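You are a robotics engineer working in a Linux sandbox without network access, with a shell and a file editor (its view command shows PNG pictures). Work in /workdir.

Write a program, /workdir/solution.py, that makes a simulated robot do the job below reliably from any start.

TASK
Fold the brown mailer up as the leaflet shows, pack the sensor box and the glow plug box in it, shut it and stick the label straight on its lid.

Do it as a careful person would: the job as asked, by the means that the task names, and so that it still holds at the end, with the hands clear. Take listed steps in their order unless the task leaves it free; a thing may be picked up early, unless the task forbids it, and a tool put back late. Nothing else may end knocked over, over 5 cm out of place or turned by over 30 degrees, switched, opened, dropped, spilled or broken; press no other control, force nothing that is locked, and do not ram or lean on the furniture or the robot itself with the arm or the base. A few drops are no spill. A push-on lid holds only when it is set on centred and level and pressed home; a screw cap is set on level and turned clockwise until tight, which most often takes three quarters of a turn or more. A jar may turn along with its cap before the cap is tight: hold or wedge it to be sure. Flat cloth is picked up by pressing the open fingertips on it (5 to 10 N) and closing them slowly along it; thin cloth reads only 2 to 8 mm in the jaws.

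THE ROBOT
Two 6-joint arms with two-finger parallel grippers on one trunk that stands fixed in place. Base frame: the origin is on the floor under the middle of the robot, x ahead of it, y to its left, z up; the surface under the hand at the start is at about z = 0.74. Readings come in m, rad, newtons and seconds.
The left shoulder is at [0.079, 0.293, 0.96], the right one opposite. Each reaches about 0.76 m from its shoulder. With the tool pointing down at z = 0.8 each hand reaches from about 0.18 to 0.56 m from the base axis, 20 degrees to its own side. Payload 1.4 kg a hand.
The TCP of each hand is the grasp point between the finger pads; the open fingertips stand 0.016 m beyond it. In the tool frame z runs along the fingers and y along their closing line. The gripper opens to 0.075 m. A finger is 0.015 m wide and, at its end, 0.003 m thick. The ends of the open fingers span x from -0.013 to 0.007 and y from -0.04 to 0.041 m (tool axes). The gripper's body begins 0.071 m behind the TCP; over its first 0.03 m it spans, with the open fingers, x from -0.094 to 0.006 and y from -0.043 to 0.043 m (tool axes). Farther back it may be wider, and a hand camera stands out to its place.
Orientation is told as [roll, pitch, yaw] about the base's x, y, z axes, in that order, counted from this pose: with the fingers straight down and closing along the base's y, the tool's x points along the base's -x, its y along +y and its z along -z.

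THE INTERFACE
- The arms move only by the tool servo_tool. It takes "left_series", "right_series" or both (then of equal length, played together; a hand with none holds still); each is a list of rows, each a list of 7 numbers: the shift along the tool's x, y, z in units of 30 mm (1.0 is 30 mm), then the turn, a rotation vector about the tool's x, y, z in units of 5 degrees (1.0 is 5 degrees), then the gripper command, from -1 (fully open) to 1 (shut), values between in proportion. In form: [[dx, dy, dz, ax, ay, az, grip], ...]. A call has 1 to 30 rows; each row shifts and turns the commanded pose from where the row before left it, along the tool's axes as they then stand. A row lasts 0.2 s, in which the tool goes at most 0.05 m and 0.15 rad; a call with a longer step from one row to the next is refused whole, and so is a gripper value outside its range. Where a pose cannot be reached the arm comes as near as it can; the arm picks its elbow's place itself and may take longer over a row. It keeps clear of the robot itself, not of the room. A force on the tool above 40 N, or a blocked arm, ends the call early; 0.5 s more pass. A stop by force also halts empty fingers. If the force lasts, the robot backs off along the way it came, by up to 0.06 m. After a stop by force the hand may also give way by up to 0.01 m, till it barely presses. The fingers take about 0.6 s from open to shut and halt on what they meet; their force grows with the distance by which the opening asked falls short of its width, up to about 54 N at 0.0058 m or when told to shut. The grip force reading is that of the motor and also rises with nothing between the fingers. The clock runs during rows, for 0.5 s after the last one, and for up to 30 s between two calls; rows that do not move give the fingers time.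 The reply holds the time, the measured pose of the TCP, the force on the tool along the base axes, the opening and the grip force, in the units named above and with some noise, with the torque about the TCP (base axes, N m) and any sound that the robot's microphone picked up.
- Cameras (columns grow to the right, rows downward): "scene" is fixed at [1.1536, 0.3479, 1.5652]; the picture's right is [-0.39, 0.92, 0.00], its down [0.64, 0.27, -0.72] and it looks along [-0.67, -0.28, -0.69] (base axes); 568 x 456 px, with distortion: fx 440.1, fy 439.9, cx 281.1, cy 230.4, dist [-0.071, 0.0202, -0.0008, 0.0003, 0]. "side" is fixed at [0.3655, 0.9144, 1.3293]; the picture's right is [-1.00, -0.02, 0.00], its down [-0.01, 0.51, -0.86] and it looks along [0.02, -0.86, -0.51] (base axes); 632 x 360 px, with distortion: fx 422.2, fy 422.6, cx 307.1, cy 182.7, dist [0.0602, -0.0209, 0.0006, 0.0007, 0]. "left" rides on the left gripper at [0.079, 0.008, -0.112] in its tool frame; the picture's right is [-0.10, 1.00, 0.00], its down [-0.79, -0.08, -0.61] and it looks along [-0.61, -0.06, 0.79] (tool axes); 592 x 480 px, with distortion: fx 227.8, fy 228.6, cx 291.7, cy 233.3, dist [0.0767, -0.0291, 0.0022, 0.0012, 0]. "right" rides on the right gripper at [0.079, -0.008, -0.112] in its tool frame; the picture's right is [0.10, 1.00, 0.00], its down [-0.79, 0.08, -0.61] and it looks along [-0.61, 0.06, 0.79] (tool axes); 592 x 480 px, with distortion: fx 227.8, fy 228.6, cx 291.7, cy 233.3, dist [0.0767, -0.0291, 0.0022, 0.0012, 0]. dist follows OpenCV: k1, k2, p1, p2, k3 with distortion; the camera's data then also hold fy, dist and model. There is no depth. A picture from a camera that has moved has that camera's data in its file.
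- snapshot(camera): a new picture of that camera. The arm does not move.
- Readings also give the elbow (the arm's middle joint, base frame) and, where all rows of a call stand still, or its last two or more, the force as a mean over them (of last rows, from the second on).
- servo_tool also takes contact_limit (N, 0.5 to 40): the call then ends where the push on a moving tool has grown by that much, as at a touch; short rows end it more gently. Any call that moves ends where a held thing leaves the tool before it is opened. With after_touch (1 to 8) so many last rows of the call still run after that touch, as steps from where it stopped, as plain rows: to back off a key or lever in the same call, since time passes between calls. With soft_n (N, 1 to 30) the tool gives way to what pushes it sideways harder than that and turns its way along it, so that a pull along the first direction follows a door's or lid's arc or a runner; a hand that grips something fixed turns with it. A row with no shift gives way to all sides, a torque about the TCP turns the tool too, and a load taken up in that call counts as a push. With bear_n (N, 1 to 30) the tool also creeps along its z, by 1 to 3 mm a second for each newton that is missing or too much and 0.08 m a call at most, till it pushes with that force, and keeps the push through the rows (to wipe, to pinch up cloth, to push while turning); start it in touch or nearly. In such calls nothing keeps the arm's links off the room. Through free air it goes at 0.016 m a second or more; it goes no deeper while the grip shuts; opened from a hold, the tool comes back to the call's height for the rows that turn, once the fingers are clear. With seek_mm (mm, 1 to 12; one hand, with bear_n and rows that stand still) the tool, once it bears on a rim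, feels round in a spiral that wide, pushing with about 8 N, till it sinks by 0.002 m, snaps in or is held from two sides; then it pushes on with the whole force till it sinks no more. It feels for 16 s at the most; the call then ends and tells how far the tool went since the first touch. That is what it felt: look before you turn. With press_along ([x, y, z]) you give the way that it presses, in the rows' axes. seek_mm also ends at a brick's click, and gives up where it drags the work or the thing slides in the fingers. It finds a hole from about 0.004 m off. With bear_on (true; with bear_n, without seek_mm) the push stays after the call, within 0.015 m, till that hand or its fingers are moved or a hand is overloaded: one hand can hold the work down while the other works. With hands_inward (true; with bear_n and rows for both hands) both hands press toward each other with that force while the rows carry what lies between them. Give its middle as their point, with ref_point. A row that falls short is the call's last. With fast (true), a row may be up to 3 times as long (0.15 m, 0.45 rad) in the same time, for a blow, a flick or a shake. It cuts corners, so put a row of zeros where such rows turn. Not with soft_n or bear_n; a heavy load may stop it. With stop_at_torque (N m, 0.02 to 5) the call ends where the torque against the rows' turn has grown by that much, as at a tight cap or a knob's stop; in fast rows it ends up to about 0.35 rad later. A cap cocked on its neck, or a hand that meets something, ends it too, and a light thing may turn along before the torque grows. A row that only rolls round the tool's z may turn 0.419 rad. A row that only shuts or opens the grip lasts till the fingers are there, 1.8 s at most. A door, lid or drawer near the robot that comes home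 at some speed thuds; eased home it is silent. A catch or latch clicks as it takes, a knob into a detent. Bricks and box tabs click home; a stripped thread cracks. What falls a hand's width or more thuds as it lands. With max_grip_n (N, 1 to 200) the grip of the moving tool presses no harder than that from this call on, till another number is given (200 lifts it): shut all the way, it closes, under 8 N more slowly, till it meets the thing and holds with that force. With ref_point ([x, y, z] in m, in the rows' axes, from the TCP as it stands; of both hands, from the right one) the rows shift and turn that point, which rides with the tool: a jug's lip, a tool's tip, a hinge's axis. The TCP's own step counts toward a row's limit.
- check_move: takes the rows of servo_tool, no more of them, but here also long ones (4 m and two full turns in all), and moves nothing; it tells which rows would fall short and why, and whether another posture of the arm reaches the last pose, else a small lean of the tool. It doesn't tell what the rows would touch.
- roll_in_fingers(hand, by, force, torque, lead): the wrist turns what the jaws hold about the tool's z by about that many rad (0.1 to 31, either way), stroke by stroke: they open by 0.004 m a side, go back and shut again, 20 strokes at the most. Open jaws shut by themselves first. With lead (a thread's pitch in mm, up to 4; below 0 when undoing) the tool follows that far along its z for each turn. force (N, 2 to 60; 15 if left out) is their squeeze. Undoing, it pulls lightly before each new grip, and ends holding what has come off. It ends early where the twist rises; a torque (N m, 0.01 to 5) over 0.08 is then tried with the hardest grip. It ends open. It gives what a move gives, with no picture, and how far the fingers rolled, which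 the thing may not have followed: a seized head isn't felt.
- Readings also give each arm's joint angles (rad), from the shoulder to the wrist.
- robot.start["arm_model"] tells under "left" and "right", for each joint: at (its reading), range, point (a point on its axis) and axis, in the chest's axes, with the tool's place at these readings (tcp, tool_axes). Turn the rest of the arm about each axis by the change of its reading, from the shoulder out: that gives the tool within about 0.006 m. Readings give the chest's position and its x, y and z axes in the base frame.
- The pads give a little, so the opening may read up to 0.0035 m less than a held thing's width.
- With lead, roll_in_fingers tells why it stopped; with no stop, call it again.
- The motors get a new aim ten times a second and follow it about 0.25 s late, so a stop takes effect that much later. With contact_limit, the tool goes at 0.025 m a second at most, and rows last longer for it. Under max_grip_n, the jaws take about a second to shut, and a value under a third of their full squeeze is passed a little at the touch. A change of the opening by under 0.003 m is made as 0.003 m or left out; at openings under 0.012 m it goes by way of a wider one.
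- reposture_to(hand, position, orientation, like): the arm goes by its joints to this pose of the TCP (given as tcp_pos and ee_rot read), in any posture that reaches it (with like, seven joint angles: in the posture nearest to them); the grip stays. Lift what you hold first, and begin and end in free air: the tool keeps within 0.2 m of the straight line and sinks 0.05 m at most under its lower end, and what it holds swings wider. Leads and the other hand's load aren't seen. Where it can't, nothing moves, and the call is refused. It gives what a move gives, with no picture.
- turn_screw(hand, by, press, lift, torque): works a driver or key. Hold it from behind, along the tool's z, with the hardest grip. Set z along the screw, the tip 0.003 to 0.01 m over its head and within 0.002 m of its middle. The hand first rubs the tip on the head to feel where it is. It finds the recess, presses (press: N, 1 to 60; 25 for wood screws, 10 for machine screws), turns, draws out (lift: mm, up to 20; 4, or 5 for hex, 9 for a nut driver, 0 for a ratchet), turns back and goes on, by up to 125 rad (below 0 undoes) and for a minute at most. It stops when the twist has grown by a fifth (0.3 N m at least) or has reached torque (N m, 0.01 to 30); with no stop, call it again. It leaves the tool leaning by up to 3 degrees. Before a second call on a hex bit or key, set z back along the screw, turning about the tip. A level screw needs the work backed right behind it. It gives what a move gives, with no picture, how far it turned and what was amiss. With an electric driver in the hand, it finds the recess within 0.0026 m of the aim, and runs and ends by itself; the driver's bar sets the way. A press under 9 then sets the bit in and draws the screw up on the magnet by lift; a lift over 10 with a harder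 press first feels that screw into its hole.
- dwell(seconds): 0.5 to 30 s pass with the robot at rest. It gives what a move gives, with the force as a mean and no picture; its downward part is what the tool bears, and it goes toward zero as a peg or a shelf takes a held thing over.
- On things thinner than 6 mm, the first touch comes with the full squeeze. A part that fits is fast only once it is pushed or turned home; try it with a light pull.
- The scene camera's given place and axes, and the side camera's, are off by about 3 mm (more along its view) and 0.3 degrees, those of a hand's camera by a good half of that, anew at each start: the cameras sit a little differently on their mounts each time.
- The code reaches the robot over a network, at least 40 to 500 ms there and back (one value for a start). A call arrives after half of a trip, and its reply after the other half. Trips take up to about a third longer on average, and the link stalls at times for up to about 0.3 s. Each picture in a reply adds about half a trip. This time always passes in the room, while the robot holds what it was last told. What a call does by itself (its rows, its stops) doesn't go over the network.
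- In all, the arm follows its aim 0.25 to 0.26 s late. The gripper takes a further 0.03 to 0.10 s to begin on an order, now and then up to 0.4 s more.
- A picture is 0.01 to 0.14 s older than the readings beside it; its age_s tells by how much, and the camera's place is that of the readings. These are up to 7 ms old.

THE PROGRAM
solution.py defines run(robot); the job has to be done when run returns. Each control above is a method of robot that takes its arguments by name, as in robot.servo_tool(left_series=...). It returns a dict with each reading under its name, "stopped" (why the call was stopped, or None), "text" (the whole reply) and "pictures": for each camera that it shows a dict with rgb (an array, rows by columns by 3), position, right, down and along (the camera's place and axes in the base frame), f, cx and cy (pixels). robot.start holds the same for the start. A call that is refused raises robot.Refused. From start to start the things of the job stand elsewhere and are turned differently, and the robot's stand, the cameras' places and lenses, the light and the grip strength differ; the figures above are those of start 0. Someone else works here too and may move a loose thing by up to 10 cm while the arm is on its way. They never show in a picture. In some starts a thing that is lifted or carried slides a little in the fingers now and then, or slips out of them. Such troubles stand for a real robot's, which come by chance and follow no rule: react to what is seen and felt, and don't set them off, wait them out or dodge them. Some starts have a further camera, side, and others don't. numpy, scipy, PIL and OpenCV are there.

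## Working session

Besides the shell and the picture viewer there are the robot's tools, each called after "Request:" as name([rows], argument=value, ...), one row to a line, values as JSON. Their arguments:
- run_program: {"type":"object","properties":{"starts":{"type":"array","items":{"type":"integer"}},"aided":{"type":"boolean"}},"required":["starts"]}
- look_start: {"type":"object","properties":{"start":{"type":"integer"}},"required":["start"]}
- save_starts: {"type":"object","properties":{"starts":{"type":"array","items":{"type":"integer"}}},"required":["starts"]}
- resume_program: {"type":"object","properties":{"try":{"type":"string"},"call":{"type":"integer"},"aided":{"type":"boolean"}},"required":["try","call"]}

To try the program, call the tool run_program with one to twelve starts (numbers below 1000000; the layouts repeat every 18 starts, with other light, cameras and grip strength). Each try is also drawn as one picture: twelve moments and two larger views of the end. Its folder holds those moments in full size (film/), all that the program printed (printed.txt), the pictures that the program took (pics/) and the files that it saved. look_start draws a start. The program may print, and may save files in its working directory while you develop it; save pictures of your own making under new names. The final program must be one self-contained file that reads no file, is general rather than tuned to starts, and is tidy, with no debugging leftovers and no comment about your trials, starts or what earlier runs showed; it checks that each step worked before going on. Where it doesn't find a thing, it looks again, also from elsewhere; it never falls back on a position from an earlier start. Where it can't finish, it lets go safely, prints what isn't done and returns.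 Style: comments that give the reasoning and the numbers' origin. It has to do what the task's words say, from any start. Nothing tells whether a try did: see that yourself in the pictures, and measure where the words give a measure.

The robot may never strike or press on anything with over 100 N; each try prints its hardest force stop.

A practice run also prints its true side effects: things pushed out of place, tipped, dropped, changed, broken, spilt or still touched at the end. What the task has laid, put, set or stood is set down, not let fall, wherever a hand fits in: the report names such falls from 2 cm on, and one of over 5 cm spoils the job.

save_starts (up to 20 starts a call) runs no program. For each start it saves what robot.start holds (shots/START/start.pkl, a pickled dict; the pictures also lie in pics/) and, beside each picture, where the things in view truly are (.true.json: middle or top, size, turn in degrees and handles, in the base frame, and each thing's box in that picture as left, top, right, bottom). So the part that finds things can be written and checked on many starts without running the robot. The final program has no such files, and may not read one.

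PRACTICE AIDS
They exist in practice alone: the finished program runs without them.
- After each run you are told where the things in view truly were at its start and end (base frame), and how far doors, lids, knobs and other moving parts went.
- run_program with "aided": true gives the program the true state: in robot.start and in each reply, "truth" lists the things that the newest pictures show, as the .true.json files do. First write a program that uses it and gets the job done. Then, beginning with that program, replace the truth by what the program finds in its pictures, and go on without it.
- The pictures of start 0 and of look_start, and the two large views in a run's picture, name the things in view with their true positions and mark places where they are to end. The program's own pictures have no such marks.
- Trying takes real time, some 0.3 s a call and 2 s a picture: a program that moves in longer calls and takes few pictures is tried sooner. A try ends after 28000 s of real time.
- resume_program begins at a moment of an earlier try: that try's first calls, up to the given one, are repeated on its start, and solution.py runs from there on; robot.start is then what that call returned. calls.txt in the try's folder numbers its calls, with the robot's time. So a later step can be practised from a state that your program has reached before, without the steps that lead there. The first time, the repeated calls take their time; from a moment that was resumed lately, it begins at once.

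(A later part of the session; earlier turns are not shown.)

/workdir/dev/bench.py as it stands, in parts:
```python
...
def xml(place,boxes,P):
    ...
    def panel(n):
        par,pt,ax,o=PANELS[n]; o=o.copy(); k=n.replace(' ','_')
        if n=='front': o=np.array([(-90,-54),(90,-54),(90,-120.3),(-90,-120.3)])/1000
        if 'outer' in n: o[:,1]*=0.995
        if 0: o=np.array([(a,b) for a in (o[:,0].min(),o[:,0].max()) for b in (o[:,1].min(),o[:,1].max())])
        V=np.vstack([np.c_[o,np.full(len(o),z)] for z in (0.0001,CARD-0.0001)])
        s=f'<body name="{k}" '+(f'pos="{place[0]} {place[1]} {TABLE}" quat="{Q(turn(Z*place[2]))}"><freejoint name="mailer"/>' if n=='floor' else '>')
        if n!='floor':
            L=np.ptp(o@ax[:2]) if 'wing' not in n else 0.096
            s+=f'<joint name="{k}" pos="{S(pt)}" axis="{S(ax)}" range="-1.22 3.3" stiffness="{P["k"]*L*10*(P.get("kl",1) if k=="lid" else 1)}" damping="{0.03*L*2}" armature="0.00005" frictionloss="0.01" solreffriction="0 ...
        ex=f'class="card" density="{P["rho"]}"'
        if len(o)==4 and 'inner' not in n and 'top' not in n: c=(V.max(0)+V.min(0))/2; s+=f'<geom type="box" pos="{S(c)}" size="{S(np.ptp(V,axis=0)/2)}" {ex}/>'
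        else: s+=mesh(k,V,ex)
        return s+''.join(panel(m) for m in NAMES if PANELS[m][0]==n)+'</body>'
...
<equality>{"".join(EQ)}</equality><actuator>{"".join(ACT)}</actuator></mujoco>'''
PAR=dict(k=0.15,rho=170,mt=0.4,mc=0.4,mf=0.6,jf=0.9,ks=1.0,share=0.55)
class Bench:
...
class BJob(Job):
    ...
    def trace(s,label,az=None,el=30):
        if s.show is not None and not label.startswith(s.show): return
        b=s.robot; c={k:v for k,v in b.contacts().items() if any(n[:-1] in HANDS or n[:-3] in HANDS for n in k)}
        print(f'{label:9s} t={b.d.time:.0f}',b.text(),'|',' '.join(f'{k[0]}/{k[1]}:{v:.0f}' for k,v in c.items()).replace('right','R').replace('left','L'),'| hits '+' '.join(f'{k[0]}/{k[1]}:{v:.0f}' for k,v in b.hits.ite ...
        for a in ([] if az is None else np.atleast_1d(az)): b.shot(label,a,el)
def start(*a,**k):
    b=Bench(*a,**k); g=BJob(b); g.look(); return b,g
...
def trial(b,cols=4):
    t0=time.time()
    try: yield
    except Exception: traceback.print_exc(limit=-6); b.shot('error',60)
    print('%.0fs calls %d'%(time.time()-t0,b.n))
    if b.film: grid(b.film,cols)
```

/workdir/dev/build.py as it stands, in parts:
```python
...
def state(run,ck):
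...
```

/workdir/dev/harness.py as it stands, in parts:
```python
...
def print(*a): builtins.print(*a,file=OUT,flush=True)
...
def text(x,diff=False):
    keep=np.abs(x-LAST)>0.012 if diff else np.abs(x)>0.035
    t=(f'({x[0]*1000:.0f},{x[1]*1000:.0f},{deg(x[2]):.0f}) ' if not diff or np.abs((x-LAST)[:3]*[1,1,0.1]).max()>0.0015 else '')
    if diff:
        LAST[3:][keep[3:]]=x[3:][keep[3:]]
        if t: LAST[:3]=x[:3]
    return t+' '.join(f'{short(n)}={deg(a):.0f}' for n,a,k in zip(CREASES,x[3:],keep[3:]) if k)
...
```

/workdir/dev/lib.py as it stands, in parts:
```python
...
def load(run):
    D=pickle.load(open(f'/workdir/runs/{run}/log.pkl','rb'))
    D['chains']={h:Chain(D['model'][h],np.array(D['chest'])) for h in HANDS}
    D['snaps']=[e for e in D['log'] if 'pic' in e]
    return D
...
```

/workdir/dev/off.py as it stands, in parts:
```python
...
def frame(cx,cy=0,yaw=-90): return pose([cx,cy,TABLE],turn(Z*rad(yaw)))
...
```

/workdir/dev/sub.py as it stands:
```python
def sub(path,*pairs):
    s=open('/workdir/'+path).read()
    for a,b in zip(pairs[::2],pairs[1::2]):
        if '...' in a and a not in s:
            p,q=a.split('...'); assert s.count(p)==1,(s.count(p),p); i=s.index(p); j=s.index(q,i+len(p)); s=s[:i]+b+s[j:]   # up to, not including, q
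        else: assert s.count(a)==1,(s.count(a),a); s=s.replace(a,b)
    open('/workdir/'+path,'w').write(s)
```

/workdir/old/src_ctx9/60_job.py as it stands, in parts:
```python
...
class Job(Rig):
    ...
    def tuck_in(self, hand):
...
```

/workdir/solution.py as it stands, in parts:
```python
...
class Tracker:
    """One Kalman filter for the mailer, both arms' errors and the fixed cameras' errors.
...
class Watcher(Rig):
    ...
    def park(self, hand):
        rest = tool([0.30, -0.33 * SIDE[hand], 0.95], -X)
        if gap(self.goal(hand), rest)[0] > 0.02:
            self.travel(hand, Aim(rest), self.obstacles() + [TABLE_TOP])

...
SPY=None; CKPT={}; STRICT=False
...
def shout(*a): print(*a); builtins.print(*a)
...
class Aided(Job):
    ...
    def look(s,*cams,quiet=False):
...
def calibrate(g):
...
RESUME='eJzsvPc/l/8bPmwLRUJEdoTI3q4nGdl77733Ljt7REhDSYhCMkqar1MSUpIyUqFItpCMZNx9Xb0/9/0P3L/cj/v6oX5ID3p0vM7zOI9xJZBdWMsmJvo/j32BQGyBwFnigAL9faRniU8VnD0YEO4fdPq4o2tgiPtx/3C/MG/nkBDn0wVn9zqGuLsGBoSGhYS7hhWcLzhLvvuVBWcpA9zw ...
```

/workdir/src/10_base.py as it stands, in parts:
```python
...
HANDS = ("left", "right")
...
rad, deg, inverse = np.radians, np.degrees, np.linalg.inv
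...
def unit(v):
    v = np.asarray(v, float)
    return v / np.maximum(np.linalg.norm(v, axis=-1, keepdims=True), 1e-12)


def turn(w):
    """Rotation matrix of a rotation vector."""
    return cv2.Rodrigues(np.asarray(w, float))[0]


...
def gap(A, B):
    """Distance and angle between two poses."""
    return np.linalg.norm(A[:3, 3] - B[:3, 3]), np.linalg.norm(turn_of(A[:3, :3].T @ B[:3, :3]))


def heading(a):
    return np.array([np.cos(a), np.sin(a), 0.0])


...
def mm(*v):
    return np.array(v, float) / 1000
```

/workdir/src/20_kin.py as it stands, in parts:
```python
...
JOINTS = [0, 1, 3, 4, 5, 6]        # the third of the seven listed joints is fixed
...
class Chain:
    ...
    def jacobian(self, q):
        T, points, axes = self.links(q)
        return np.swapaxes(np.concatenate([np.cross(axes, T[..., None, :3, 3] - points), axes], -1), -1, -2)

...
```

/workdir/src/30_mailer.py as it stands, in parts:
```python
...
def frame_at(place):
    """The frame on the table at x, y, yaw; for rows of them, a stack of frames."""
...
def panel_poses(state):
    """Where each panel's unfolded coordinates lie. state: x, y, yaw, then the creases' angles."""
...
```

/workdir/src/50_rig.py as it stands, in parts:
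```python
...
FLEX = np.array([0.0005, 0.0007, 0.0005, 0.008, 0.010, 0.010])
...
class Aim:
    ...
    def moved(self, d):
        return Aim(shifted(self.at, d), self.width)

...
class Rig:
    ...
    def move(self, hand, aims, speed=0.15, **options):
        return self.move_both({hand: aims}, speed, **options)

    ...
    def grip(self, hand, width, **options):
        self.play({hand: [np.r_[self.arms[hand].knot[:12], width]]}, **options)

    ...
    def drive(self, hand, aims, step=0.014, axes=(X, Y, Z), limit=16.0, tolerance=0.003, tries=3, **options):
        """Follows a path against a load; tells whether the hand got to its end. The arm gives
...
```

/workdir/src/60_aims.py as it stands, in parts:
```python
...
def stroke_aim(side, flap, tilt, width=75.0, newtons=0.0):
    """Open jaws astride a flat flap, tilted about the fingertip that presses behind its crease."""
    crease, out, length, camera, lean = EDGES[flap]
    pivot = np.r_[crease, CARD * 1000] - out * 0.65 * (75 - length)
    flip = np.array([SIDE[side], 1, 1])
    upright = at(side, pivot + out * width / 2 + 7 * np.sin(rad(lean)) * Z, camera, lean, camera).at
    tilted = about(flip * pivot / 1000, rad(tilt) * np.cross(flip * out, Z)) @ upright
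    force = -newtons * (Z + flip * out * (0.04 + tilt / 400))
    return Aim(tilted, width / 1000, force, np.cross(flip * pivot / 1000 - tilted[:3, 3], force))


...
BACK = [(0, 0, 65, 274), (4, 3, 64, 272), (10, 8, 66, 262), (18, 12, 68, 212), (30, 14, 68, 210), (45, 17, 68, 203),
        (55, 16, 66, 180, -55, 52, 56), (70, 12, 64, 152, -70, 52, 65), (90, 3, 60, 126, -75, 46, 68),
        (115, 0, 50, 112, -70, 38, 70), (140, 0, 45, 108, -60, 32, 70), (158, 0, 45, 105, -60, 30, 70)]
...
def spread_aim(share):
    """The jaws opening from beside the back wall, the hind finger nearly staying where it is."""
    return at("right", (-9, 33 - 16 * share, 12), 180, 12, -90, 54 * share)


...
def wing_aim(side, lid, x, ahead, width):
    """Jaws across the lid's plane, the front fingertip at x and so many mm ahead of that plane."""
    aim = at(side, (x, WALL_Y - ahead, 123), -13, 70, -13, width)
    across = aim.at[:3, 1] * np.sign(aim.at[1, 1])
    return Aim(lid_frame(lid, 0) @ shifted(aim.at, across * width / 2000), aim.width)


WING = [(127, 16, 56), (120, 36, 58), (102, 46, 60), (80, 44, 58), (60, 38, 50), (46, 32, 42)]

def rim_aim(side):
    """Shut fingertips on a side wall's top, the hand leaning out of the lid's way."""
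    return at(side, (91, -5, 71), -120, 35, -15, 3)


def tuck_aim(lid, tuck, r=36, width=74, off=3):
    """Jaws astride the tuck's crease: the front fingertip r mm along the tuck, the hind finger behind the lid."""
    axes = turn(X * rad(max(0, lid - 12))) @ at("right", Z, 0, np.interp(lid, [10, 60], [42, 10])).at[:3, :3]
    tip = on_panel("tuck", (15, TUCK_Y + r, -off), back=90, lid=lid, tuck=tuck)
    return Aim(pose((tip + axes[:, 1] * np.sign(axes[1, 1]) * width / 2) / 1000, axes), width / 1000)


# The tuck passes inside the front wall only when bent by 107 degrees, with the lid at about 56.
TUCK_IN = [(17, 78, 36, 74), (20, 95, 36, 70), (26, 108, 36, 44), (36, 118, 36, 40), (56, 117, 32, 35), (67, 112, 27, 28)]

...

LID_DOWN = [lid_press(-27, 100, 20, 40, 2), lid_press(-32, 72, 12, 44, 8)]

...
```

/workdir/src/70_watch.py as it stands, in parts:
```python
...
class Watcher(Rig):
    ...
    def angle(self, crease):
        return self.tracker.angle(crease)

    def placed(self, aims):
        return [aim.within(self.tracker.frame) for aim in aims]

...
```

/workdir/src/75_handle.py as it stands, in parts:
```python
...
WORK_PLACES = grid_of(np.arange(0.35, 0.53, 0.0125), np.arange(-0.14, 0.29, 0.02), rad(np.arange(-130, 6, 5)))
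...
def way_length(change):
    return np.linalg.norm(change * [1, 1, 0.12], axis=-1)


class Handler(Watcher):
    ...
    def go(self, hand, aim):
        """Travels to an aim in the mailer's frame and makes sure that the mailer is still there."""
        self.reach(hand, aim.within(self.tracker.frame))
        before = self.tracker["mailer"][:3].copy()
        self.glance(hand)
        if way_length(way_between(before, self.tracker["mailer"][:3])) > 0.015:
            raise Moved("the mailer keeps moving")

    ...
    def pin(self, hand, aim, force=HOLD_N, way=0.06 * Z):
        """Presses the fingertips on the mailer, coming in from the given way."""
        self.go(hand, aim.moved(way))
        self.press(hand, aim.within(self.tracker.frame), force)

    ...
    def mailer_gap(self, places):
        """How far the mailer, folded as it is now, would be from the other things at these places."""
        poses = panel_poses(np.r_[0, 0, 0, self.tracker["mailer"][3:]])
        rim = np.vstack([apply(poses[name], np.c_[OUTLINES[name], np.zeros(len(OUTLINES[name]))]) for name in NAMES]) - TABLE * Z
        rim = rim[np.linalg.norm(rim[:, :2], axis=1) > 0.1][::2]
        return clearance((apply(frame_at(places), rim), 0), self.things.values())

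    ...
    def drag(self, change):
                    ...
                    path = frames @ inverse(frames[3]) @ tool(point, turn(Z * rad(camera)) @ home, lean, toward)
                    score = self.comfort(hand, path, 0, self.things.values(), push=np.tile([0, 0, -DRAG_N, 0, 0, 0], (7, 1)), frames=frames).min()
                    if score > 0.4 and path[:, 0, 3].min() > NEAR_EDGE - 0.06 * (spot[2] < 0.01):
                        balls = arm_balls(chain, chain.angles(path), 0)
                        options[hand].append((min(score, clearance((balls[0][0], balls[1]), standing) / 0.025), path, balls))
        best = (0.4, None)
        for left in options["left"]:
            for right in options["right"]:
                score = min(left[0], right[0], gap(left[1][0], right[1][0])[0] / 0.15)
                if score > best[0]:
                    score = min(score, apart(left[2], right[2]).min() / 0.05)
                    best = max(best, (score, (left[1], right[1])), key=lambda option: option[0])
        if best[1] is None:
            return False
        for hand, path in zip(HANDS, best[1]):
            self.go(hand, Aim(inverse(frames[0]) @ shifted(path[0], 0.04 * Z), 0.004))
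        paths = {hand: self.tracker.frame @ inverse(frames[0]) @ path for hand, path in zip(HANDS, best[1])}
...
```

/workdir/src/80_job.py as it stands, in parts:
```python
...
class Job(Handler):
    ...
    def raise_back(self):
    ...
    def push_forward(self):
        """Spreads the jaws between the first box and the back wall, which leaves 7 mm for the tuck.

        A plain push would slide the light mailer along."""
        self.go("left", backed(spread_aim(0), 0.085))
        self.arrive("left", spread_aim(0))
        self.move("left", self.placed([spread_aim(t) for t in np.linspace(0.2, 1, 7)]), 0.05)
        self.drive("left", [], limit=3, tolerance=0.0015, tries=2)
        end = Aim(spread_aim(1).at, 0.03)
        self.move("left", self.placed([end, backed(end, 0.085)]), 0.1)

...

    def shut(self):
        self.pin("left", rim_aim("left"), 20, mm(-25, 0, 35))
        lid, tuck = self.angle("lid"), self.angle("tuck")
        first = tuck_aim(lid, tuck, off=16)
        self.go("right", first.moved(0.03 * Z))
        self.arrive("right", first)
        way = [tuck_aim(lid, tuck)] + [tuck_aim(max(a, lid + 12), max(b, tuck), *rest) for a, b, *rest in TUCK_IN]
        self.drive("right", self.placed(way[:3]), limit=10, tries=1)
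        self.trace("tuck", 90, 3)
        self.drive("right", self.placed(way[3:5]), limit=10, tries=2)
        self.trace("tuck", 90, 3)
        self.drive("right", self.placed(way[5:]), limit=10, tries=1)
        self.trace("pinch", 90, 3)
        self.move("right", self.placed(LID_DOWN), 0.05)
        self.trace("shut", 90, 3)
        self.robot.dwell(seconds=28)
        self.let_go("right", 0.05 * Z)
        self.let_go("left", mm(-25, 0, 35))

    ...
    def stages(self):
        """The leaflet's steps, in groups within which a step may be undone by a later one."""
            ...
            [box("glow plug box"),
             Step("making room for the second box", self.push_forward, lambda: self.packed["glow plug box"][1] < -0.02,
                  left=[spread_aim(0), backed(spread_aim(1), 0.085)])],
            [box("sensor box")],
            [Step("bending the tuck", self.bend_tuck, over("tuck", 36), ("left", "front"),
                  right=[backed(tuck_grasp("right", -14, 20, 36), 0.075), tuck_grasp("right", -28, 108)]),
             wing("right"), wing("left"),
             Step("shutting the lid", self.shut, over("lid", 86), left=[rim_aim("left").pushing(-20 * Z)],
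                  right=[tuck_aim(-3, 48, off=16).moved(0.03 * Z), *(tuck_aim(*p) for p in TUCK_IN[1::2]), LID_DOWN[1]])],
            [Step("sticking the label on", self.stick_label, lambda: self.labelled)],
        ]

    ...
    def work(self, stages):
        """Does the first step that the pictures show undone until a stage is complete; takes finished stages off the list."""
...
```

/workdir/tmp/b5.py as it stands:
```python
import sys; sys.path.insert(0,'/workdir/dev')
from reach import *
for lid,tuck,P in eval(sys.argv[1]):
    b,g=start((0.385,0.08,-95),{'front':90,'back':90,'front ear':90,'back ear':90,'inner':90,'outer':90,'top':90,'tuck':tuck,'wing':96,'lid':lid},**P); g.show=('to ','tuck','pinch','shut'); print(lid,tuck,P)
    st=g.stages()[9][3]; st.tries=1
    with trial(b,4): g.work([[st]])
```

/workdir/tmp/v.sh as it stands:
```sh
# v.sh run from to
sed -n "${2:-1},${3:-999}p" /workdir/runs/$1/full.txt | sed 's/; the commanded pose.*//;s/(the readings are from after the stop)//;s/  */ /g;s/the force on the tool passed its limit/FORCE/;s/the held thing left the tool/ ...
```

```bash
cd /workdir && cat > dev/strokes.py <<'E'
import sys; sys.path.insert(0,'/workdir/dev')
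from lib import *
for run in sys.argv[1:]:
    D=load(run); L=[e for e in D['log']]; print('--',run); out=[]
    for i,e in enumerate(L):
        for h in HANDS:
            if e['name']=='servo_tool' and e['kw'].get('max_grip_n')==9 and h+'_series' in e['kw'] and e['push'][h][2]<-15:
                tr=Tracker(D['chains']); tr.x=e['x']; ch=D['chains'][h]; M=inverse(tr.frame)
                def tip(c):
                    q=np.array(c['r'][h+'_joint angles'])[JOINTS]; return M@ch.tip(q-ch.jacobian(q).T@c['push'][h]*FLEX,tr[h])
                A,B=tip(L[i-2]),tip(L[i-1]); o=np.round(unit(A[:3,3]*[0.5,1,0])); flap='front' if o[1]<0 else 'tuck' if o[1]>0 else h+' inner'
                t=lambda T: deg(np.arcsin(T[2,1]*np.sign(T[:3,1]@o)))
                a=[x['now'] for x in L[i+1].get('truth') or [] if x['name'].startswith('brown mailer '+flap)]
                out.append(f"{flap[:5]:5s} tilt {t(A):4.1f}>{t(B):4.1f} z {A[2,3]*1000:4.1f} shift {(B-A)[:3,3]@o*1000:4.1f} f{L[i-1]['r'][h+'_finger_force']:3.0f} => {a[0] if a else -1:3.0f}")
    out.sort()
    for k in range(0,len(out),3): print(' | '.join(out[k:k+3]))
E
python3 dev/strokes.py 058_start7 054_start7 054_start0 052_start7 052_start13
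```

```text
-- 058_start7
front tilt -2.0>-2.2 z  3.1 shift  0.1 f  8 =>  11 | front tilt -2.0>-2.2 z  5.4 shift  0.5 f  4 =>  11 | front tilt -2.0>-2.3 z  3.0 shift -0.2 f  7 =>   0
front tilt -2.0>-2.3 z  5.3 shift  1.3 f  1 =>  10 | front tilt -2.1>-2.4 z  5.0 shift  0.9 f  1 =>  10 | front tilt -5.0>-4.1 z  4.6 shift  3.9 f  0 =>  12
front tilt -5.1>-4.2 z  7.0 shift  4.6 f  0 =>  10 | front tilt -5.2>-4.2 z  7.3 shift  4.1 f  0 =>  10 | front tilt -5.3>-4.4 z  9.2 shift  3.3 f  0 =>   0
front tilt -5.5>-4.5 z  7.4 shift  4.0 f  0 =>   0 | front tilt -5.5>-4.6 z  7.4 shift  3.0 f  0 =>   0 | tuck  tilt -2.0>-2.0 z  4.3 shift  0.3 f  8 =>  12
tuck  tilt -2.0>-2.0 z  4.9 shift  0.1 f  8 =>  12 | tuck  tilt -2.1>-2.1 z  4.3 shift  0.9 f  8 =>  11 | tuck  tilt -2.2>-2.2 z  2.1 shift  1.1 f  8 =>  12
tuck  tilt -2.2>-2.3 z  2.6 shift  1.4 f  9 =>  12 | tuck  tilt -2.5>-2.6 z  1.6 shift  1.0 f  9 =>  12 | tuck  tilt -4.9>-3.3 z  5.9 shift  6.4 f  0 =>   0
tuck  tilt -4.9>-3.6 z  6.5 shift  5.7 f  0 =>   0 | tuck  tilt -5.2>-3.9 z  7.1 shift  5.7 f  0 =>   0 | tuck  tilt -5.2>-4.3 z  3.6 shift  6.0 f  0 =>   0
tuck  tilt -5.4>-4.2 z  4.0 shift  6.8 f  0 =>   0 | tuck  tilt -5.6>-4.1 z  3.3 shift  6.5 f  0 =>   0
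-- 054_start7
front tilt -1.9>-2.0 z  3.3 shift  0.6 f  7 =>   0 | front tilt -2.0>-2.1 z  2.2 shift  0.1 f  7 =>   0 | front tilt -2.0>-2.3 z  1.9 shift  0.0 f  1 =>  14
front tilt -2.2>-2.3 z  2.6 shift -0.2 f  7 =>   0 | tuck  tilt -2.2>-2.2 z  1.1 shift  1.1 f 12 =>  10
-- 054_start0
front tilt -2.1>-2.2 z  2.5 shift  0.8 f  9 =>   4 | front tilt -2.1>-2.3 z  2.0 shift  0.5 f 10 =>  43 | left  tilt -2.2>-2.3 z  3.4 shift  0.3 f  9 =>  43
right tilt -1.9>-1.9 z  4.9 shift  0.9 f 10 =>  42 | tuck  tilt -2.3>-2.4 z  0.9 shift -0.0 f 12 =>  43
-- 052_start7
front tilt -1.7>-1.9 z  2.0 shift -0.4 f 10 =>  42 | front tilt -1.8>-2.0 z  3.3 shift  0.2 f  8 =>   0 | tuck  tilt -2.2>-2.2 z  0.3 shift  0.6 f 11 =>  15
-- 052_start13
front tilt -2.1>-2.2 z  3.9 shift -0.3 f 16 =>  49 | front tilt -2.1>-2.3 z  4.2 shift -0.1 f 10 =>   7 | left  tilt -2.1>-2.1 z  5.1 shift -0.5 f 12 =>  44
right tilt -1.9>-2.1 z  3.2 shift  0.2 f  7 =>  42 | tuck  tilt -2.3>-2.7 z  2.4 shift -0.3 f 15 =>  44
```

```bash
cd /workdir && cat > tmp/e.py <<'E'
import sys; sys.path.insert(0,'/workdir/dev')
from sub import sub
sub('src/80_job.py','''        self.trace("closed")...        self.trace("stroked", 90)''','''        self.grip(hand, (length - 4) / 1000, max_grip_n=13)
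        # The first degrees go slowly, so that the unloaded fingertip slides up to the edge before it rises.
        self.move(hand, self.placed([stroke_aim(hand, flap, a, length - 4, 19) for a in (-1.5, -1, -0.5, 0.5, 4, 10, 20, 30, 40)]), 0.1)
''','''        way = [tuck_aim(lid, tuck)]...        self.trace("pinch", 90, 3)''','''        # Both creases give under the one finger. It stays put only while it pushes square on the tuck,
        # so the lid is given the angle that takes the drag out of the push.
        for tuck in np.linspace(tuck, 98, 9):
            self.drive("right", self.placed([tuck_aim(lid, tuck)]), limit=10, tries=1)
            along = self.tracker.frame[:3, :3] @ turn(X * rad(lid + tuck)) @ Z
            lid = min(42, lid + np.clip(np.interp(tuck, [50, 80], [6, 0]) - 5 * self.arms["right"].push[:3] @ along, -6, 10))
        self.trace(f"tuck {lid:.0f}", 90, 3)
        way = self.placed([tuck_aim(max(a, lid + 4), *rest) for a, *rest in TUCK_IN])
        self.drive("right", way[:2], limit=10, tries=2)
        self.trace("tuck", 90, 3)
        self.drive("right", way[2:], limit=10, tries=1)
''','''TUCK_IN[1::2]''','''TUCK_IN''')
sub('src/60_aims.py',"flip * out * (0.04 + tilt / 400)","flip * out * (0.08 + tilt / 220)","TUCK_IN = [(17, 78, 36, 74), (20, 95, 36, 70), (26, 108, 36, 44), (36, 118, 36, 40)","TUCK_IN = [(18, 108, 40, 46), (36, 118, 38, 41)","r=36, width=74","r=42, width=74")
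sub('dev/bench.py','''(P.get("kl",1) if k=="lid" else 1)''','''{"lid":P.get("kl",1),"tuck":P.get("kt",0.6)}.get(k,1)''','PAR=dict(k=0.15','PAR=dict(k=0.25')
E
python3 tmp/e.py; sed -i 's/start((0.385,0.08,-95)/start((0.3625,0.06,-100)/; s/with trial(b,4): g.work(\[\[st\]\])/with trial(b,4): g.shut()/' tmp/b5.py
cat > tmp/f.sh <<'E'
cat tmp/o1.txt tmp/o2.txt | sed 's/ [LR][FBOTI][A-Z]*=[-0-9]*//g;s/up -*0 tilt 0//;s/L_[a-z]*\/L[ab]:[0-9]*//g;s/ LW=96 RW=96//;s/  */ /g' | grep -v "s calls" | cut -c1-${1:-170}
E
(python3 tmp/b5.py "[(-2,46,dict(kl=1.7,mf=0.5)),(-2,46,dict(kl=0.7,mf=0.6)),(25,65,dict(kl=1.4))]" > tmp/o1.txt 2>&1 & python3 tmp/b5.py "[(-2,65,dict(kl=1.7,mf=0.9)),(-8,50,dict(kl=1,mf=0.5)),(-2,46,dict(kl=1,kt=1,mf=0.6))]" > tmp/o2.txt 2>&1; wait); sh tmp/f.sh
```

```text
-2 46 {'kl': 1.7, 'mf': 0.5}
tuck 23 t=25 (363,60,-100) front=90 back=91 lid=25 tuck=92 | tuck/Ra:5 
tuck t=29 (363,60,-100) front=90 back=91 lid=35 tuck=115 | tuck/Ra:6 
pinch t=35 (363,60,-100) front=89 back=91 lid=65 tuck=105 | lid/Rb:7 tuck/Ra:5 
shut t=39 (363,60,-100) front=87 back=91 lid=87 tuck=91 | lid/Rb:7 
-2 46 {'kl': 0.7, 'mf': 0.6}
tuck 40 t=26 (363,60,-99) front=90 back=84 lid=51 tuck=76 | tuck/Ra:4 
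tuck t=29 (365,59,-97) front=90 back=83 lid=59 tuck=94 | tuck/Ra:6 
pinch t=34 (369,58,-95) front=90 back=84 lid=76 tuck=76 | tuck/Ra:4 
shut t=38 (369,58,-95) front=91 back=91 lid=87 tuck=45 | lid/Rb:8 
25 65 {'kl': 1.4}
tuck 35 t=21 (363,60,-100) front=90 back=91 lid=37 tuck=93 | tuck/Ra:3 
tuck t=23 (363,60,-100) front=90 back=87 lid=43 tuck=109 | tuck/Ra:5 
pinch t=30 (359,59,-102) front=90 back=91 lid=63 tuck=121 | lid/Rb:10 tuck/Ra:7 
shut t=33 (359,59,-102) front=88 back=91 lid=91 tuck=88 | lid/Rb:6 
-2 65 {'kl': 1.7, 'mf': 0.9}
tuck 13 t=22 (363,60,-100) front=90 back=91 lid=10 tuck=97 | tuck/Ra:3 
tuck t=29 (363,60,-100) front=90 back=91 lid=35 tuck=116 | tuck/Ra:5 
pinch t=36 (357,58,-103) front=90 back=91 lid=63 tuck=122 | lid/Rb:12 tuck/Ra:7 
shut t=40 (356,58,-103) front=88 back=91 lid=90 tuck=89 | lid/Rb:7 
-8 50 {'kl': 1, 'mf': 0.5}
tuck 28 t=25 (363,60,-100) front=90 back=89 lid=35 tuck=87 | tuck/Ra:4 
tuck t=29 (363,60,-99) front=90 back=83 lid=52 tuck=102 | tuck/Ra:6 
pinch t=35 (365,59,-97) front=88 back=91 lid=67 tuck=103 | lid/Rb:5 tuck/Ra:7 
shut t=38 (365,59,-97) front=89 back=91 lid=92 tuck=87 | lid/Rb:5 
-2 46 {'kl': 1, 'kt': 1, 'mf': 0.6}
tuck 42 t=27 (363,60,-99) front=90 back=83 lid=57 tuck=70 | tuck/Ra:5 
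tuck t=32 (376,58,-92) front=90 back=83 lid=65 tuck=74 | tuck/Ra:6 
pinch t=37 (379,59,-90) front=90 back=90 lid=70 tuck=69 | tuck/Ra:5 
shut t=41 (379,58,-90) front=91 back=91 lid=87 tuck=45 | lid/Rb:7 
```

```bash
cd /workdir && cat > tmp/e.py <<'E'
import sys; sys.path.insert(0,'/workdir/dev')
from sub import sub
sub('src/80_job.py',"[50, 80], [6, 0]","[50, 85], [8, 0]","lid = min(42,","lid = min(45,","max(a, lid + 4)","max(a, lid + 2)")
sub('src/60_aims.py',"r=42, width=74","r=46, width=74","(18, 108, 40, 46), (36, 118, 38, 41), (56, 117, 32, 35), (67, 112, 27, 28)","(18, 108, 44, 50), (36, 117, 41, 44), (56, 116, 34, 37), (67, 112, 28, 30)","12, 44, 8)","12, 44, 11)")
E
python3 tmp/e.py; (python3 tmp/b5.py "[(-2,46,dict(kl=2,mf=0.5)),(-2,46,dict(kl=0.7,mf=0.6)),(-2,46,dict(kl=2,mf=0.9))]" > tmp/o1.txt 2>&1 & python3 tmp/b5.py "[(10,50,dict(kl=1.2,mf=0.6)),(-8,50,dict(kl=1,mf=0.5)),(-2,46,dict(kl=1,kt=1,mf=0.6))]" > tmp/o2.txt 2>&1; wait); sh tmp/f.sh | sed 's/t=.*back=/b/' | paste - - - - - | sed 's/ | [^\t]*//g'; cat > dev/x10.py <<'E'
def experiment(g):
    if not RESUME: calibrate(g)
    g.look(); stages=g.stages()
    while RESUME and all(s.done() for s in stages[0]): del stages[0]
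    if STAGES: del stages[STAGES:]
    try: g.work(stages)
    except Failed as e: return shout('FAILED',e)
    if not STAGES:
        for h in HANDS: g.park(h)
        g.look()
    shout('finished',SPY.n,SPY.last['time_s'])
E
sed -i "s/f'\\\\nRESUME={res!r}\\\\n'/f'\\\\nSTAGES={os.environ.get(\"STAGES\",0)}\\\\nRESUME={res!r}\\\\n'/" dev/build.py; python3 dev/build.py dev/x10.py 054_start0 781; grep -c "^STAGES" solution.py
```

```text
-2 46 {'kl': 2, 'mf': 0.5}	tuck 23 b91 lid=23 tuck=95	tuck b91 lid=32 tuck=115	pinch b91 lid=63 tuck=110	shut b91 lid=86 tuck=61
-2 46 {'kl': 0.7, 'mf': 0.6}	tuck 45 b86 lid=58 tuck=79	tuck b83 lid=60 tuck=97	pinch b91 lid=66 tuck=104	shut b91 lid=92 tuck=87
-2 46 {'kl': 2, 'mf': 0.9}	tuck 20 b91 lid=24 tuck=92	tuck b91 lid=36 tuck=114	pinch b91 lid=61 tuck=122	shut b91 lid=86 tuck=61
10 50 {'kl': 1.2, 'mf': 0.6}	tuck 35 b91 lid=37 tuck=93	tuck b87 lid=42 tuck=107	pinch b91 lid=65 tuck=106	shut b91 lid=92 tuck=87
-8 50 {'kl': 1, 'mf': 0.5}	tuck 32 b89 lid=38 tuck=91	tuck b84 lid=48 tuck=100	pinch b91 lid=65 tuck=107	shut b91 lid=92 tuck=87
-2 46 {'kl': 1, 'kt': 1, 'mf': 0.6}	tuck 45 b83 lid=60 tuck=75	tuck b83 lid=64 tuck=80	pinch b88 lid=71 tuck=72	shut b91 lid=87 tuck=43
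resume [781]
1
```

```bash
cd /workdir && sed -i 's/lid_press(-27, 100, 20, 40, 2)/lid_press(-27, 100, 20, 40, 6)/; s/(67, 112, 28, 30)/(69, 112, 26, 29)/' src/60_aims.py && sed -i 's/way\[2:\], limit=10, tries=1/way[2:], limit=10, tries=2/' src/80_job.py; (python3 tmp/b5.py "[(-2,46,dict(kl=2,mf=0.5)),(-2,46,dict(kl=0.8,mf=0.6))]" > tmp/o1.txt 2>&1 & python3 tmp/b5.py "[(-2,46,dict(kl=2,mf=0.9)),(-8,50,dict(kl=1.3,mf=0.5))]" > tmp/o2.txt 2>&1; wait); sh tmp/f.sh | sed 's/t=.*back=/b/' | paste - - - - - | sed 's/ | [^\t]*//g'; python3 dev/build.py dev/x10.py 054_start0 781
```

```text
-2 46 {'kl': 2, 'mf': 0.5}	tuck 23 b91 lid=23 tuck=95	tuck b91 lid=32 tuck=115	pinch b91 lid=64 tuck=111	shut b91 lid=91 tuck=87
-2 46 {'kl': 0.8, 'mf': 0.6}	tuck 44 b87 lid=54 tuck=82	tuck b83 lid=58 tuck=97	pinch b91 lid=67 tuck=107	shut b91 lid=92 tuck=87
-2 46 {'kl': 2, 'mf': 0.9}	tuck 20 b91 lid=24 tuck=92	tuck b91 lid=36 tuck=114	pinch b91 lid=62 tuck=124	shut b91 lid=91 tuck=87
-8 50 {'kl': 1.3, 'mf': 0.5}	tuck 23 b91 lid=27 tuck=91	tuck b87 lid=43 tuck=108	pinch b91 lid=67 tuck=106	shut b91 lid=92 tuck=87
resume [781]
```

Request:
resume_program(try="054_start0", call=781, aided=true)

```text
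start 0: the program ran to its end; ended at 1261 s after 129 calls; force stops 0; side effects: none; picture: runs/059_start0/film.png
truly, at the start (base frame, m): brown mailer middle [0.543, -0.049, 0.741], turned 40.0 degrees; sensor box middle [0.585, 0.277, 0.75], turned 66.0 degrees; brown mailer inside top [0.541, -0.046, 0.743], turned 40.0 degrees; glow plug box middle [0.366, 0.363, 0.749], turned -57.0 degrees; label middle [0.501, -0.43, 0.815], turned -101.0 degrees; brown mailer left inner wall middle [0.39, -0.177, 0.741], turned to 0.0 degrees (shut 90.0, open 0.0); brown mailer tuck flap middle [0.38, 0.147, 0.741], turned to -0.0 degrees (shut 90.0, open 0.0); brown mailer left wall top middle [0.417, -0.154, 0.741], turned to 0.0 degrees (shut 90.0, open 0.0); brown mailer left outer wall middle [0.446, -0.13, 0.741], turned to -0.0 degrees (shut 90.0, open 0.0); brown mailer lid middle [0.432, 0.084, 0.741], turned to -0.0 degrees (shut 90.0, open 0.0); brown mailer left front ear middle [0.511, -0.188, 0.741], turned to -0.0 degrees (shut 90.0, open 0.0); brown mailer left back ear middle [0.401, -0.056, 0.741], turned to 0.0 degrees (shut 90.0, open 0.0); brown mailer right lid wing middle [0.515, 0.152, 0.741], turned to 0.0 degrees (shut 90.0, open 0.0); brown mailer left lid wing middle [0.35, 0.016, 0.741], turned to 0.0 degrees (shut 90.0, open 0.0); brown mailer back wall middle [0.487, 0.018, 0.741], turned to -0.0 degrees (shut 90.0, open 0.0); brown mailer front wall middle [0.599, -0.116, 0.741], turned to 0.0 degrees (shut 90.0, open 0.0)
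truly, at the end (base frame, m): brown mailer middle [0.372, 0.051, 0.741], turned -105.0 degrees; glow plug box middle [0.341, 0.073, 0.752], turned -106.0 degrees; label middle [0.501, -0.43, 0.815], turned -101.0 degrees; brown mailer left wall top middle [0.396, 0.138, 0.809], turned to 80.2 degrees (shut 90.0, open 0.0); brown mailer left lid wing middle [0.391, 0.128, 0.793], turned to 95.2 degrees (shut 90.0, open 0.0); brown mailer left outer wall middle [0.397, 0.141, 0.775], turned to 89.7 degrees (shut 90.0, open 0.0); brown mailer left inner wall middle [0.395, 0.134, 0.777], turned to 99.1 degrees (shut 90.0, open 0.0); brown mailer left front ear middle [0.367, 0.146, 0.774], turned to 89.5 degrees (shut 90.0, open 0.0); brown mailer tuck flap middle [0.324, 0.064, 0.796], turned to 98.5 degrees (shut 90.0, open 0.0); brown mailer lid middle [0.374, 0.05, 0.817], turned to 79.7 degrees (shut 90.0, open 0.0); brown mailer front wall middle [0.32, 0.065, 0.775], turned to 89.6 degrees (shut 90.0, open 0.0); brown mailer right wall top middle [0.348, -0.036, 0.809], turned to 86.3 degrees (shut 90.0, open 0.0); brown mailer right lid wing middle [0.349, -0.025, 0.793], turned to 95.1 degrees (shut 90.0, open 0.0); brown mailer right front ear middle [0.319, -0.028, 0.774], turned to 89.5 degrees (shut 90.0, open 0.0); brown mailer right inner wall middle [0.349, -0.033, 0.776], turned to 93.1 degrees (shut 90.0, open 0.0); brown mailer right outer wall middle [0.347, -0.039, 0.775], turned to 89.6 degrees (shut 90.0, open 0.0)
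truly, parts that move: brown mailer left inner wall turns from 90 (shut) to 0 (open) degrees: 0 at the start, 0 to 99.2 on the way, 99.1 at the end; brown mailer tuck flap turns from 90 (shut) to 0 (open) degrees: -0 at the start, -0 to 120 on the way, 98.5 at the end; brown mailer left wall top turns from 90 (shut) to 0 (open) degrees: 0 at the start, 0 to 80.2 on the way, 80.2 at the end; brown mailer left outer wall turns from 90 (shut) to 0 (open) degrees: -0 at the start, -0 to 89.7 on the way, 89.7 at the end; brown mailer lid turns from 90 (shut) to 0 (open) degrees: -0 at the start, -2 to 81.5 on the way, 79.7 at the end; brown mailer left front ear turns from 90 (shut) to 0 (open) degrees: -0 at the start, -0 to 89.5 on the way, 89.5 at the end; brown mailer left back ear turns from 90 (shut) to 0 (open) degrees: 0 at the start, 0 to 89.5 on the way, 89.5 at the end; brown mailer right lid wing turns from 90 (shut) to 0 (open) degrees: 0 at the start, 0 to 96.3 on the way, 95.1 at the end
FAILED shutting the lid did not succeed
```

```bash
cd /workdir; r=$(ls runs | tail -1); echo $r; sh tmp/v.sh $r 1 99 220 | sed 's/l off[^r]*r off/off/' | cut -c1-130
```

```text
059_start0
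[785 t=1083] look 0.62 (393,123,-84) front=89 back=90 lid=-3 tuck=46 LFE=90 LBE=90 LW=96 LO=90 LT=80 LI=99 RFE=90 RBE=90 RW=96 RO=
 == shutting the lid
 to [375. 60.] -105 room 1.30
[808 t=1111] look 0.71 (373,57,-105) front=90 lid=-2 
[836 t=1145] tuck 16 off[-1. 0.7 0.6] F[0.8 1.2 -2.1] w1.6/73.6 | back=91 lid=12 tuck=100
[843 t=1154] tuck off[-1. 2.2 1.5] F[0.6 0.2 -3.6] w1.6/44.0 | lid=29 tuck=120 LW=95 RW=95
 [845] !! stopped in row 2 (right hand): LEFT
[851 t=1165] pinch off[-1.1 -2.2 -1.2] F[-0.2 0.8 -1.3] w1.6/30.4 | lid=67 tuck=107
[853 t=1168] shut off[0.1 -2.3 7.8] F[ 0. 0. -11.] w1.6/42.8 | lid=82 tuck=97
[860 t=1202] look 0.76 
 == shutting the lid
shutting the lid: the arm would touch the robot
[876 t=1221] look 0.77 (374,54,-106) 
 == shutting the lid
shutting the lid: the arm would touch the robot
[893 t=1240] look 0.79 lid=81 
 == shutting the lid
shutting the lid: the arm would touch the robot
[910 t=1259] look 0.77 (372,51,-105) lid=80 tuck=98 
FAILED shutting the lid did not succeed
== ckpt end call 910 t=1259
```

```bash
cd /workdir && cat > tmp/e.py <<'E'
import sys; sys.path.insert(0,'/workdir/dev')
from sub import sub
sub('src/60_aims.py',"(-9, 33 - 16 * share, 12), 180, 12, -90, 54 * share","(-9, 33 - 13 * share, 12), 180, 12, -90, 46 * share",
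"WALL_Y - ahead, 123)","WALL_Y - ahead, 127)","[(127, 16, 56), (120, 36, 58), (102, 46, 60), (80, 44, 58)","[(125, 16, 56), (114, 33, 58), (99, 43, 60), (80, 43, 58)")
sub('src/80_job.py',"which leaves 7 mm for the tuck","which leaves 10 mm for the tuck",'''    def shut(self):
        self.pin("left", rim_aim("left"), 20, mm(-25, 0, 35))
''','''    def tuck_in(self):
''','''        self.move("right", self.placed(LID_DOWN), 0.05)
''','''
    def shut(self):
        self.pin("left", rim_aim("left"), 20, mm(-25, 0, 35))
        if self.angle("lid") > 66 and self.angle("tuck") > 85:
            self.go("right", LID_DOWN[0].moved(0.03 * Z))
        else:
            self.tuck_in()
        self.move("right", self.placed(LID_DOWN), 0.05)
''')
sub('src/75_handle.py','''        frames = frame_at(state[:3] + np.linspace(0, 1.17...        poses = panel_poses(state)''','''        places = state[:3] + np.linspace(0, 1.17 + 0.006 / way_length(change), 7)[:, None] * change
        # They slip when they turn it on the spot, but not while it slides: so it is taken aside and back.
        aside = np.interp(0.3 * abs(change[2]) - np.linalg.norm(change[:2]), [0, 0.01, 0.07], [0, 0.02, 0.035])
        middles = places[3] + aside * np.array([heading(a) for a in rad(np.arange(0, 360, 45))])
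        middle = middles[np.argmax(3 * np.minimum(self.mailer_gap(middles), 0.03) - np.linalg.norm(middles[:, :2] - WORK_PLACES[:, :2].mean(0), axis=1))]
        frames = frame_at(places + np.bartlett(7)[:, None] * (middle - places[3]))
''',"gap(left[1][0], right[1][0])[0] / 0.15)","np.interp(gap(left[1][0], right[1][0])[0], [0, 0.1, 0.35], [0, 0.6, 1.2]))")
E
python3 tmp/e.py; cat > tmp/b6.py <<'E'
import sys; sys.path.insert(0,'/workdir/dev')
from reach import *
for ang,P in eval(sys.argv[1]):
    b,g=start((0.475,0.08,-20),{'front':14,**ang},**P); g.show=('peak','mid'); print(ang,P)
    with trial(b,4): g.raise_back(); print('rest',b.text())
E
(python3 tmp/b6.py "[(dict(tuck=10),dict(mf=0.55,mt=0.45,kt=1)),(dict(tuck=17),dict(mf=0.9,mt=0.35,kt=1))]" > tmp/o1.txt 2>&1 & python3 tmp/b6.py "[(dict(tuck=10,lid=29),dict(mf=0.55,mt=0.45)),(dict(tuck=19,lid=10,back=35),dict(mf=0.7))]" > tmp/o2.txt 2>&1; wait); sh tmp/f.sh 200
```

```text
{'tuck': 10} {'mf': 0.55, 'mt': 0.45, 'kt': 1}
peak t=75 (479,74,-20) front=14 back=146 lid=-21 tuck=10 RW=-10 | floor/Rb:17 back/La:8 back/Lb:3 lid/Rtip:0 Rtip/R_wing:2 | hits righttip/right_wing:2
rest (478,75,-20) front=14 back=87 lid=-6 tuck=10
{'tuck': 17} {'mf': 0.9, 'mt': 0.35, 'kt': 1}
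peak t=75 (489,63,-24) front=13 back=57 lid=130 tuck=-70 | floor/Rb:22 lid/La:16 lid/Lb:0 Rtip/tuck:6 | hits righttip/tuck:7
rest (487,70,-25) front=13 back=32 lid=80 tuck=-38
{'tuck': 10, 'lid': 29} {'mf': 0.55, 'mt': 0.45}
peak t=75 (480,63,-22) front=8 back=68 lid=109 tuck=-51 | floor/Rb:24 Rtip/R_front_ear:1 lid/La:20 lid/Lb:1 Rtip/tuck:8 | hits righttip/tuck:11 righttip/right_front_ear:1
rest (481,69,-23) front=13 back=38 lid=64 tuck=-28
{'tuck': 19, 'lid': 10, 'back': 35} {'mf': 0.7}
peak t=77 (484,73,-22) front=14 back=146 lid=-23 tuck=19 RW=-11 | floor/Rb:17 back/La:5 back/Lb:2 lid/La:1 lid/Lb:2 Rtip/R_wing:2 | hits righttip/right_wing:2 lid/righttip:0
rest (483,75,-22) front=14 back=87 lid=-8 tuck=19
```

```bash
cd /workdir && cat > tmp/b6.py <<'E'
import sys; sys.path.insert(0,'/workdir/dev')
from reach import *
import lib
V={'a':[(0,0,65,274),(4,3,62,272),(10,8,60,262),(18,12,58,212),(30,14,58,200),(38,14,58,165,-55,52,56),(42,8,56,130,-65,54,62),(46,0,54,108,-70,54,65),(70,0,52,107,-70,52,65),(90,0,50,107,-75,46,68)],
'b':[(0,0,65,274),(4,3,62,272),(10,8,60,262),(18,12,58,212),(26,12,58,170),(30,8,56,130,-50,54,52),(34,0,54,107,-55,54,56),(70,0,52,107,-70,52,65),(90,0,50,107,-75,46,68)]}[sys.argv[1]]
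lib.BACK[:]=V+[(115,0,48,107,-70,38,70)]+lib.BACK[-2:]
for ang,P in [(dict(tuck=10),dict(mf=0.55,mt=0.45,kt=1)),(dict(tuck=17),dict(mf=0.9,mt=0.35,kt=1)),(dict(tuck=10,lid=29),dict(mf=0.55,mt=0.45))]:
    b,g=start((0.475,0.08,-20),{'front':14,**ang},**P); g.show=('peak','mid'); print(ang,P); dr=g.drive
    def drive(h,aims,**k):
        if len(aims)>8: dr(h,aims[:len(V)-2],limit=10,tries=0); g.trace('mid'); aims=aims[len(V)-2:]
        return dr(h,aims,**k)
    g.drive=drive
    with trial(b,4): g.raise_back(); print('rest',b.text())
E
(python3 tmp/b6.py a > tmp/o1.txt 2>&1 & python3 tmp/b6.py b > tmp/o2.txt 2>&1; wait); sh tmp/f.sh 180
```

```text
{'tuck': 10} {'mf': 0.55, 'mt': 0.45, 'kt': 1}
mid t=36 (477,79,-21) front=14 back=47 lid=36 tuck=-9 | table/Ltip:7 floor/Rb:17 back/Lb:3 | hits lefttip/tuck:8 table/lefttip:7
peak t=76 (472,71,-16) front=14 back=140 lid=-5 tuck=-9 RW=-4 | floor/Rb:18 back/La:7 back/Lb:5 lid/Rtip:0 Rtip/R_wing:1 | hits righttip/right_wing:1 lid/righttip:1
rest (472,73,-16) front=14 back=83 lid=3 tuck=-9
{'tuck': 17} {'mf': 0.9, 'mt': 0.35, 'kt': 1}
mid t=36 (476,79,-21) front=14 back=49 lid=11 tuck=17 | table/Ltip:3 floor/Rb:17 back/Lb:2 lid/Lb:1 | hits lefttip/tuck:2 lid/lefttip:1 table/lefttip:3
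peak t=76 (494,54,-22) front=14 back=135 tuck=31 | floor/Rb:13 back/La:7 back/Lb:4 R4/tuck:9 | hits right4/tuck:8
rest (488,72,-20) front=14 back=80 tuck=18
{'tuck': 10, 'lid': 29} {'mf': 0.55, 'mt': 0.45}
mid t=36 (475,81,-20) front=14 back=48 lid=29 tuck=10 | table/Ltip:7 floor/Rb:17 back/Lb:3 lid/Lb:1 | hits lefttip/tuck:3 table/lefttip:7
peak t=76 (473,73,-17) front=14 back=142 lid=-9 tuck=10 RW=-5 | floor/Rb:19 back/La:7 back/Lb:5 lid/Rtip:0 Rtip/R_wing:1 | hits right4/tuck:5 righttip/right_wing:1 lid/righttip:1
rest (473,75,-17) front=14 back=84 tuck=10
{'tuck': 10} {'mf': 0.55, 'mt': 0.45, 'kt': 1}
mid t=32 (478,72,-24) front=14 lid=87 tuck=-78 | floor/Rb:18 lid/La:1 lid/Lb:6 Ltip/tuck:15 | hits lefttip/tuck:17
peak t=74 (495,46,-45) front=14 lid=117 tuck=-78 | floor/Rb:20 lid/La:13 lid/Lb:13 Ltip/tuck:13 tuck/Lb:21 | hits lefttip/tuck:20
rest (490,26,-36) front=14 back=21 lid=68 tuck=-44 LW=7
{'tuck': 17} {'mf': 0.9, 'mt': 0.35, 'kt': 1}
mid t=32 (479,64,-25) front=14 back=9 lid=55 tuck=18 | floor/Rb:19 lid/Ltip:4 lid/Lb:12 Ltip/tuck:7 | hits lefttip/tuck:7 lid/lefttip:4
peak t=74 (502,61,-37) front=14 back=153 lid=-64 tuck=17 LW=26 RW=-13 | floor/Rb:18 back/La:9 back/Lb:9 Rtip/R_wing:3 L_back_ear/La:8 L_back_ear/Lb:4 | hits lid/lefttip:24 lefttip/
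rest (490,74,-38) front=14 back=91 lid=-43 tuck=17 LW=15
{'tuck': 10, 'lid': 29} {'mf': 0.55, 'mt': 0.45}
mid t=32 (478,73,-24) front=14 lid=92 tuck=-78 | floor/Rb:18 lid/La:2 lid/Lb:7 Ltip/tuck:12 | hits lefttip/tuck:15
peak t=75 (483,67,-30) front=14 back=46 lid=141 tuck=-71 | floor/Rb:20 lid/La:12 lid/Lb:1 Rtip/tuck:5 | hits lefttip/tuck:16 righttip/tuck:6
rest (482,67,-29) front=14 back=28 lid=86 tuck=-40
```

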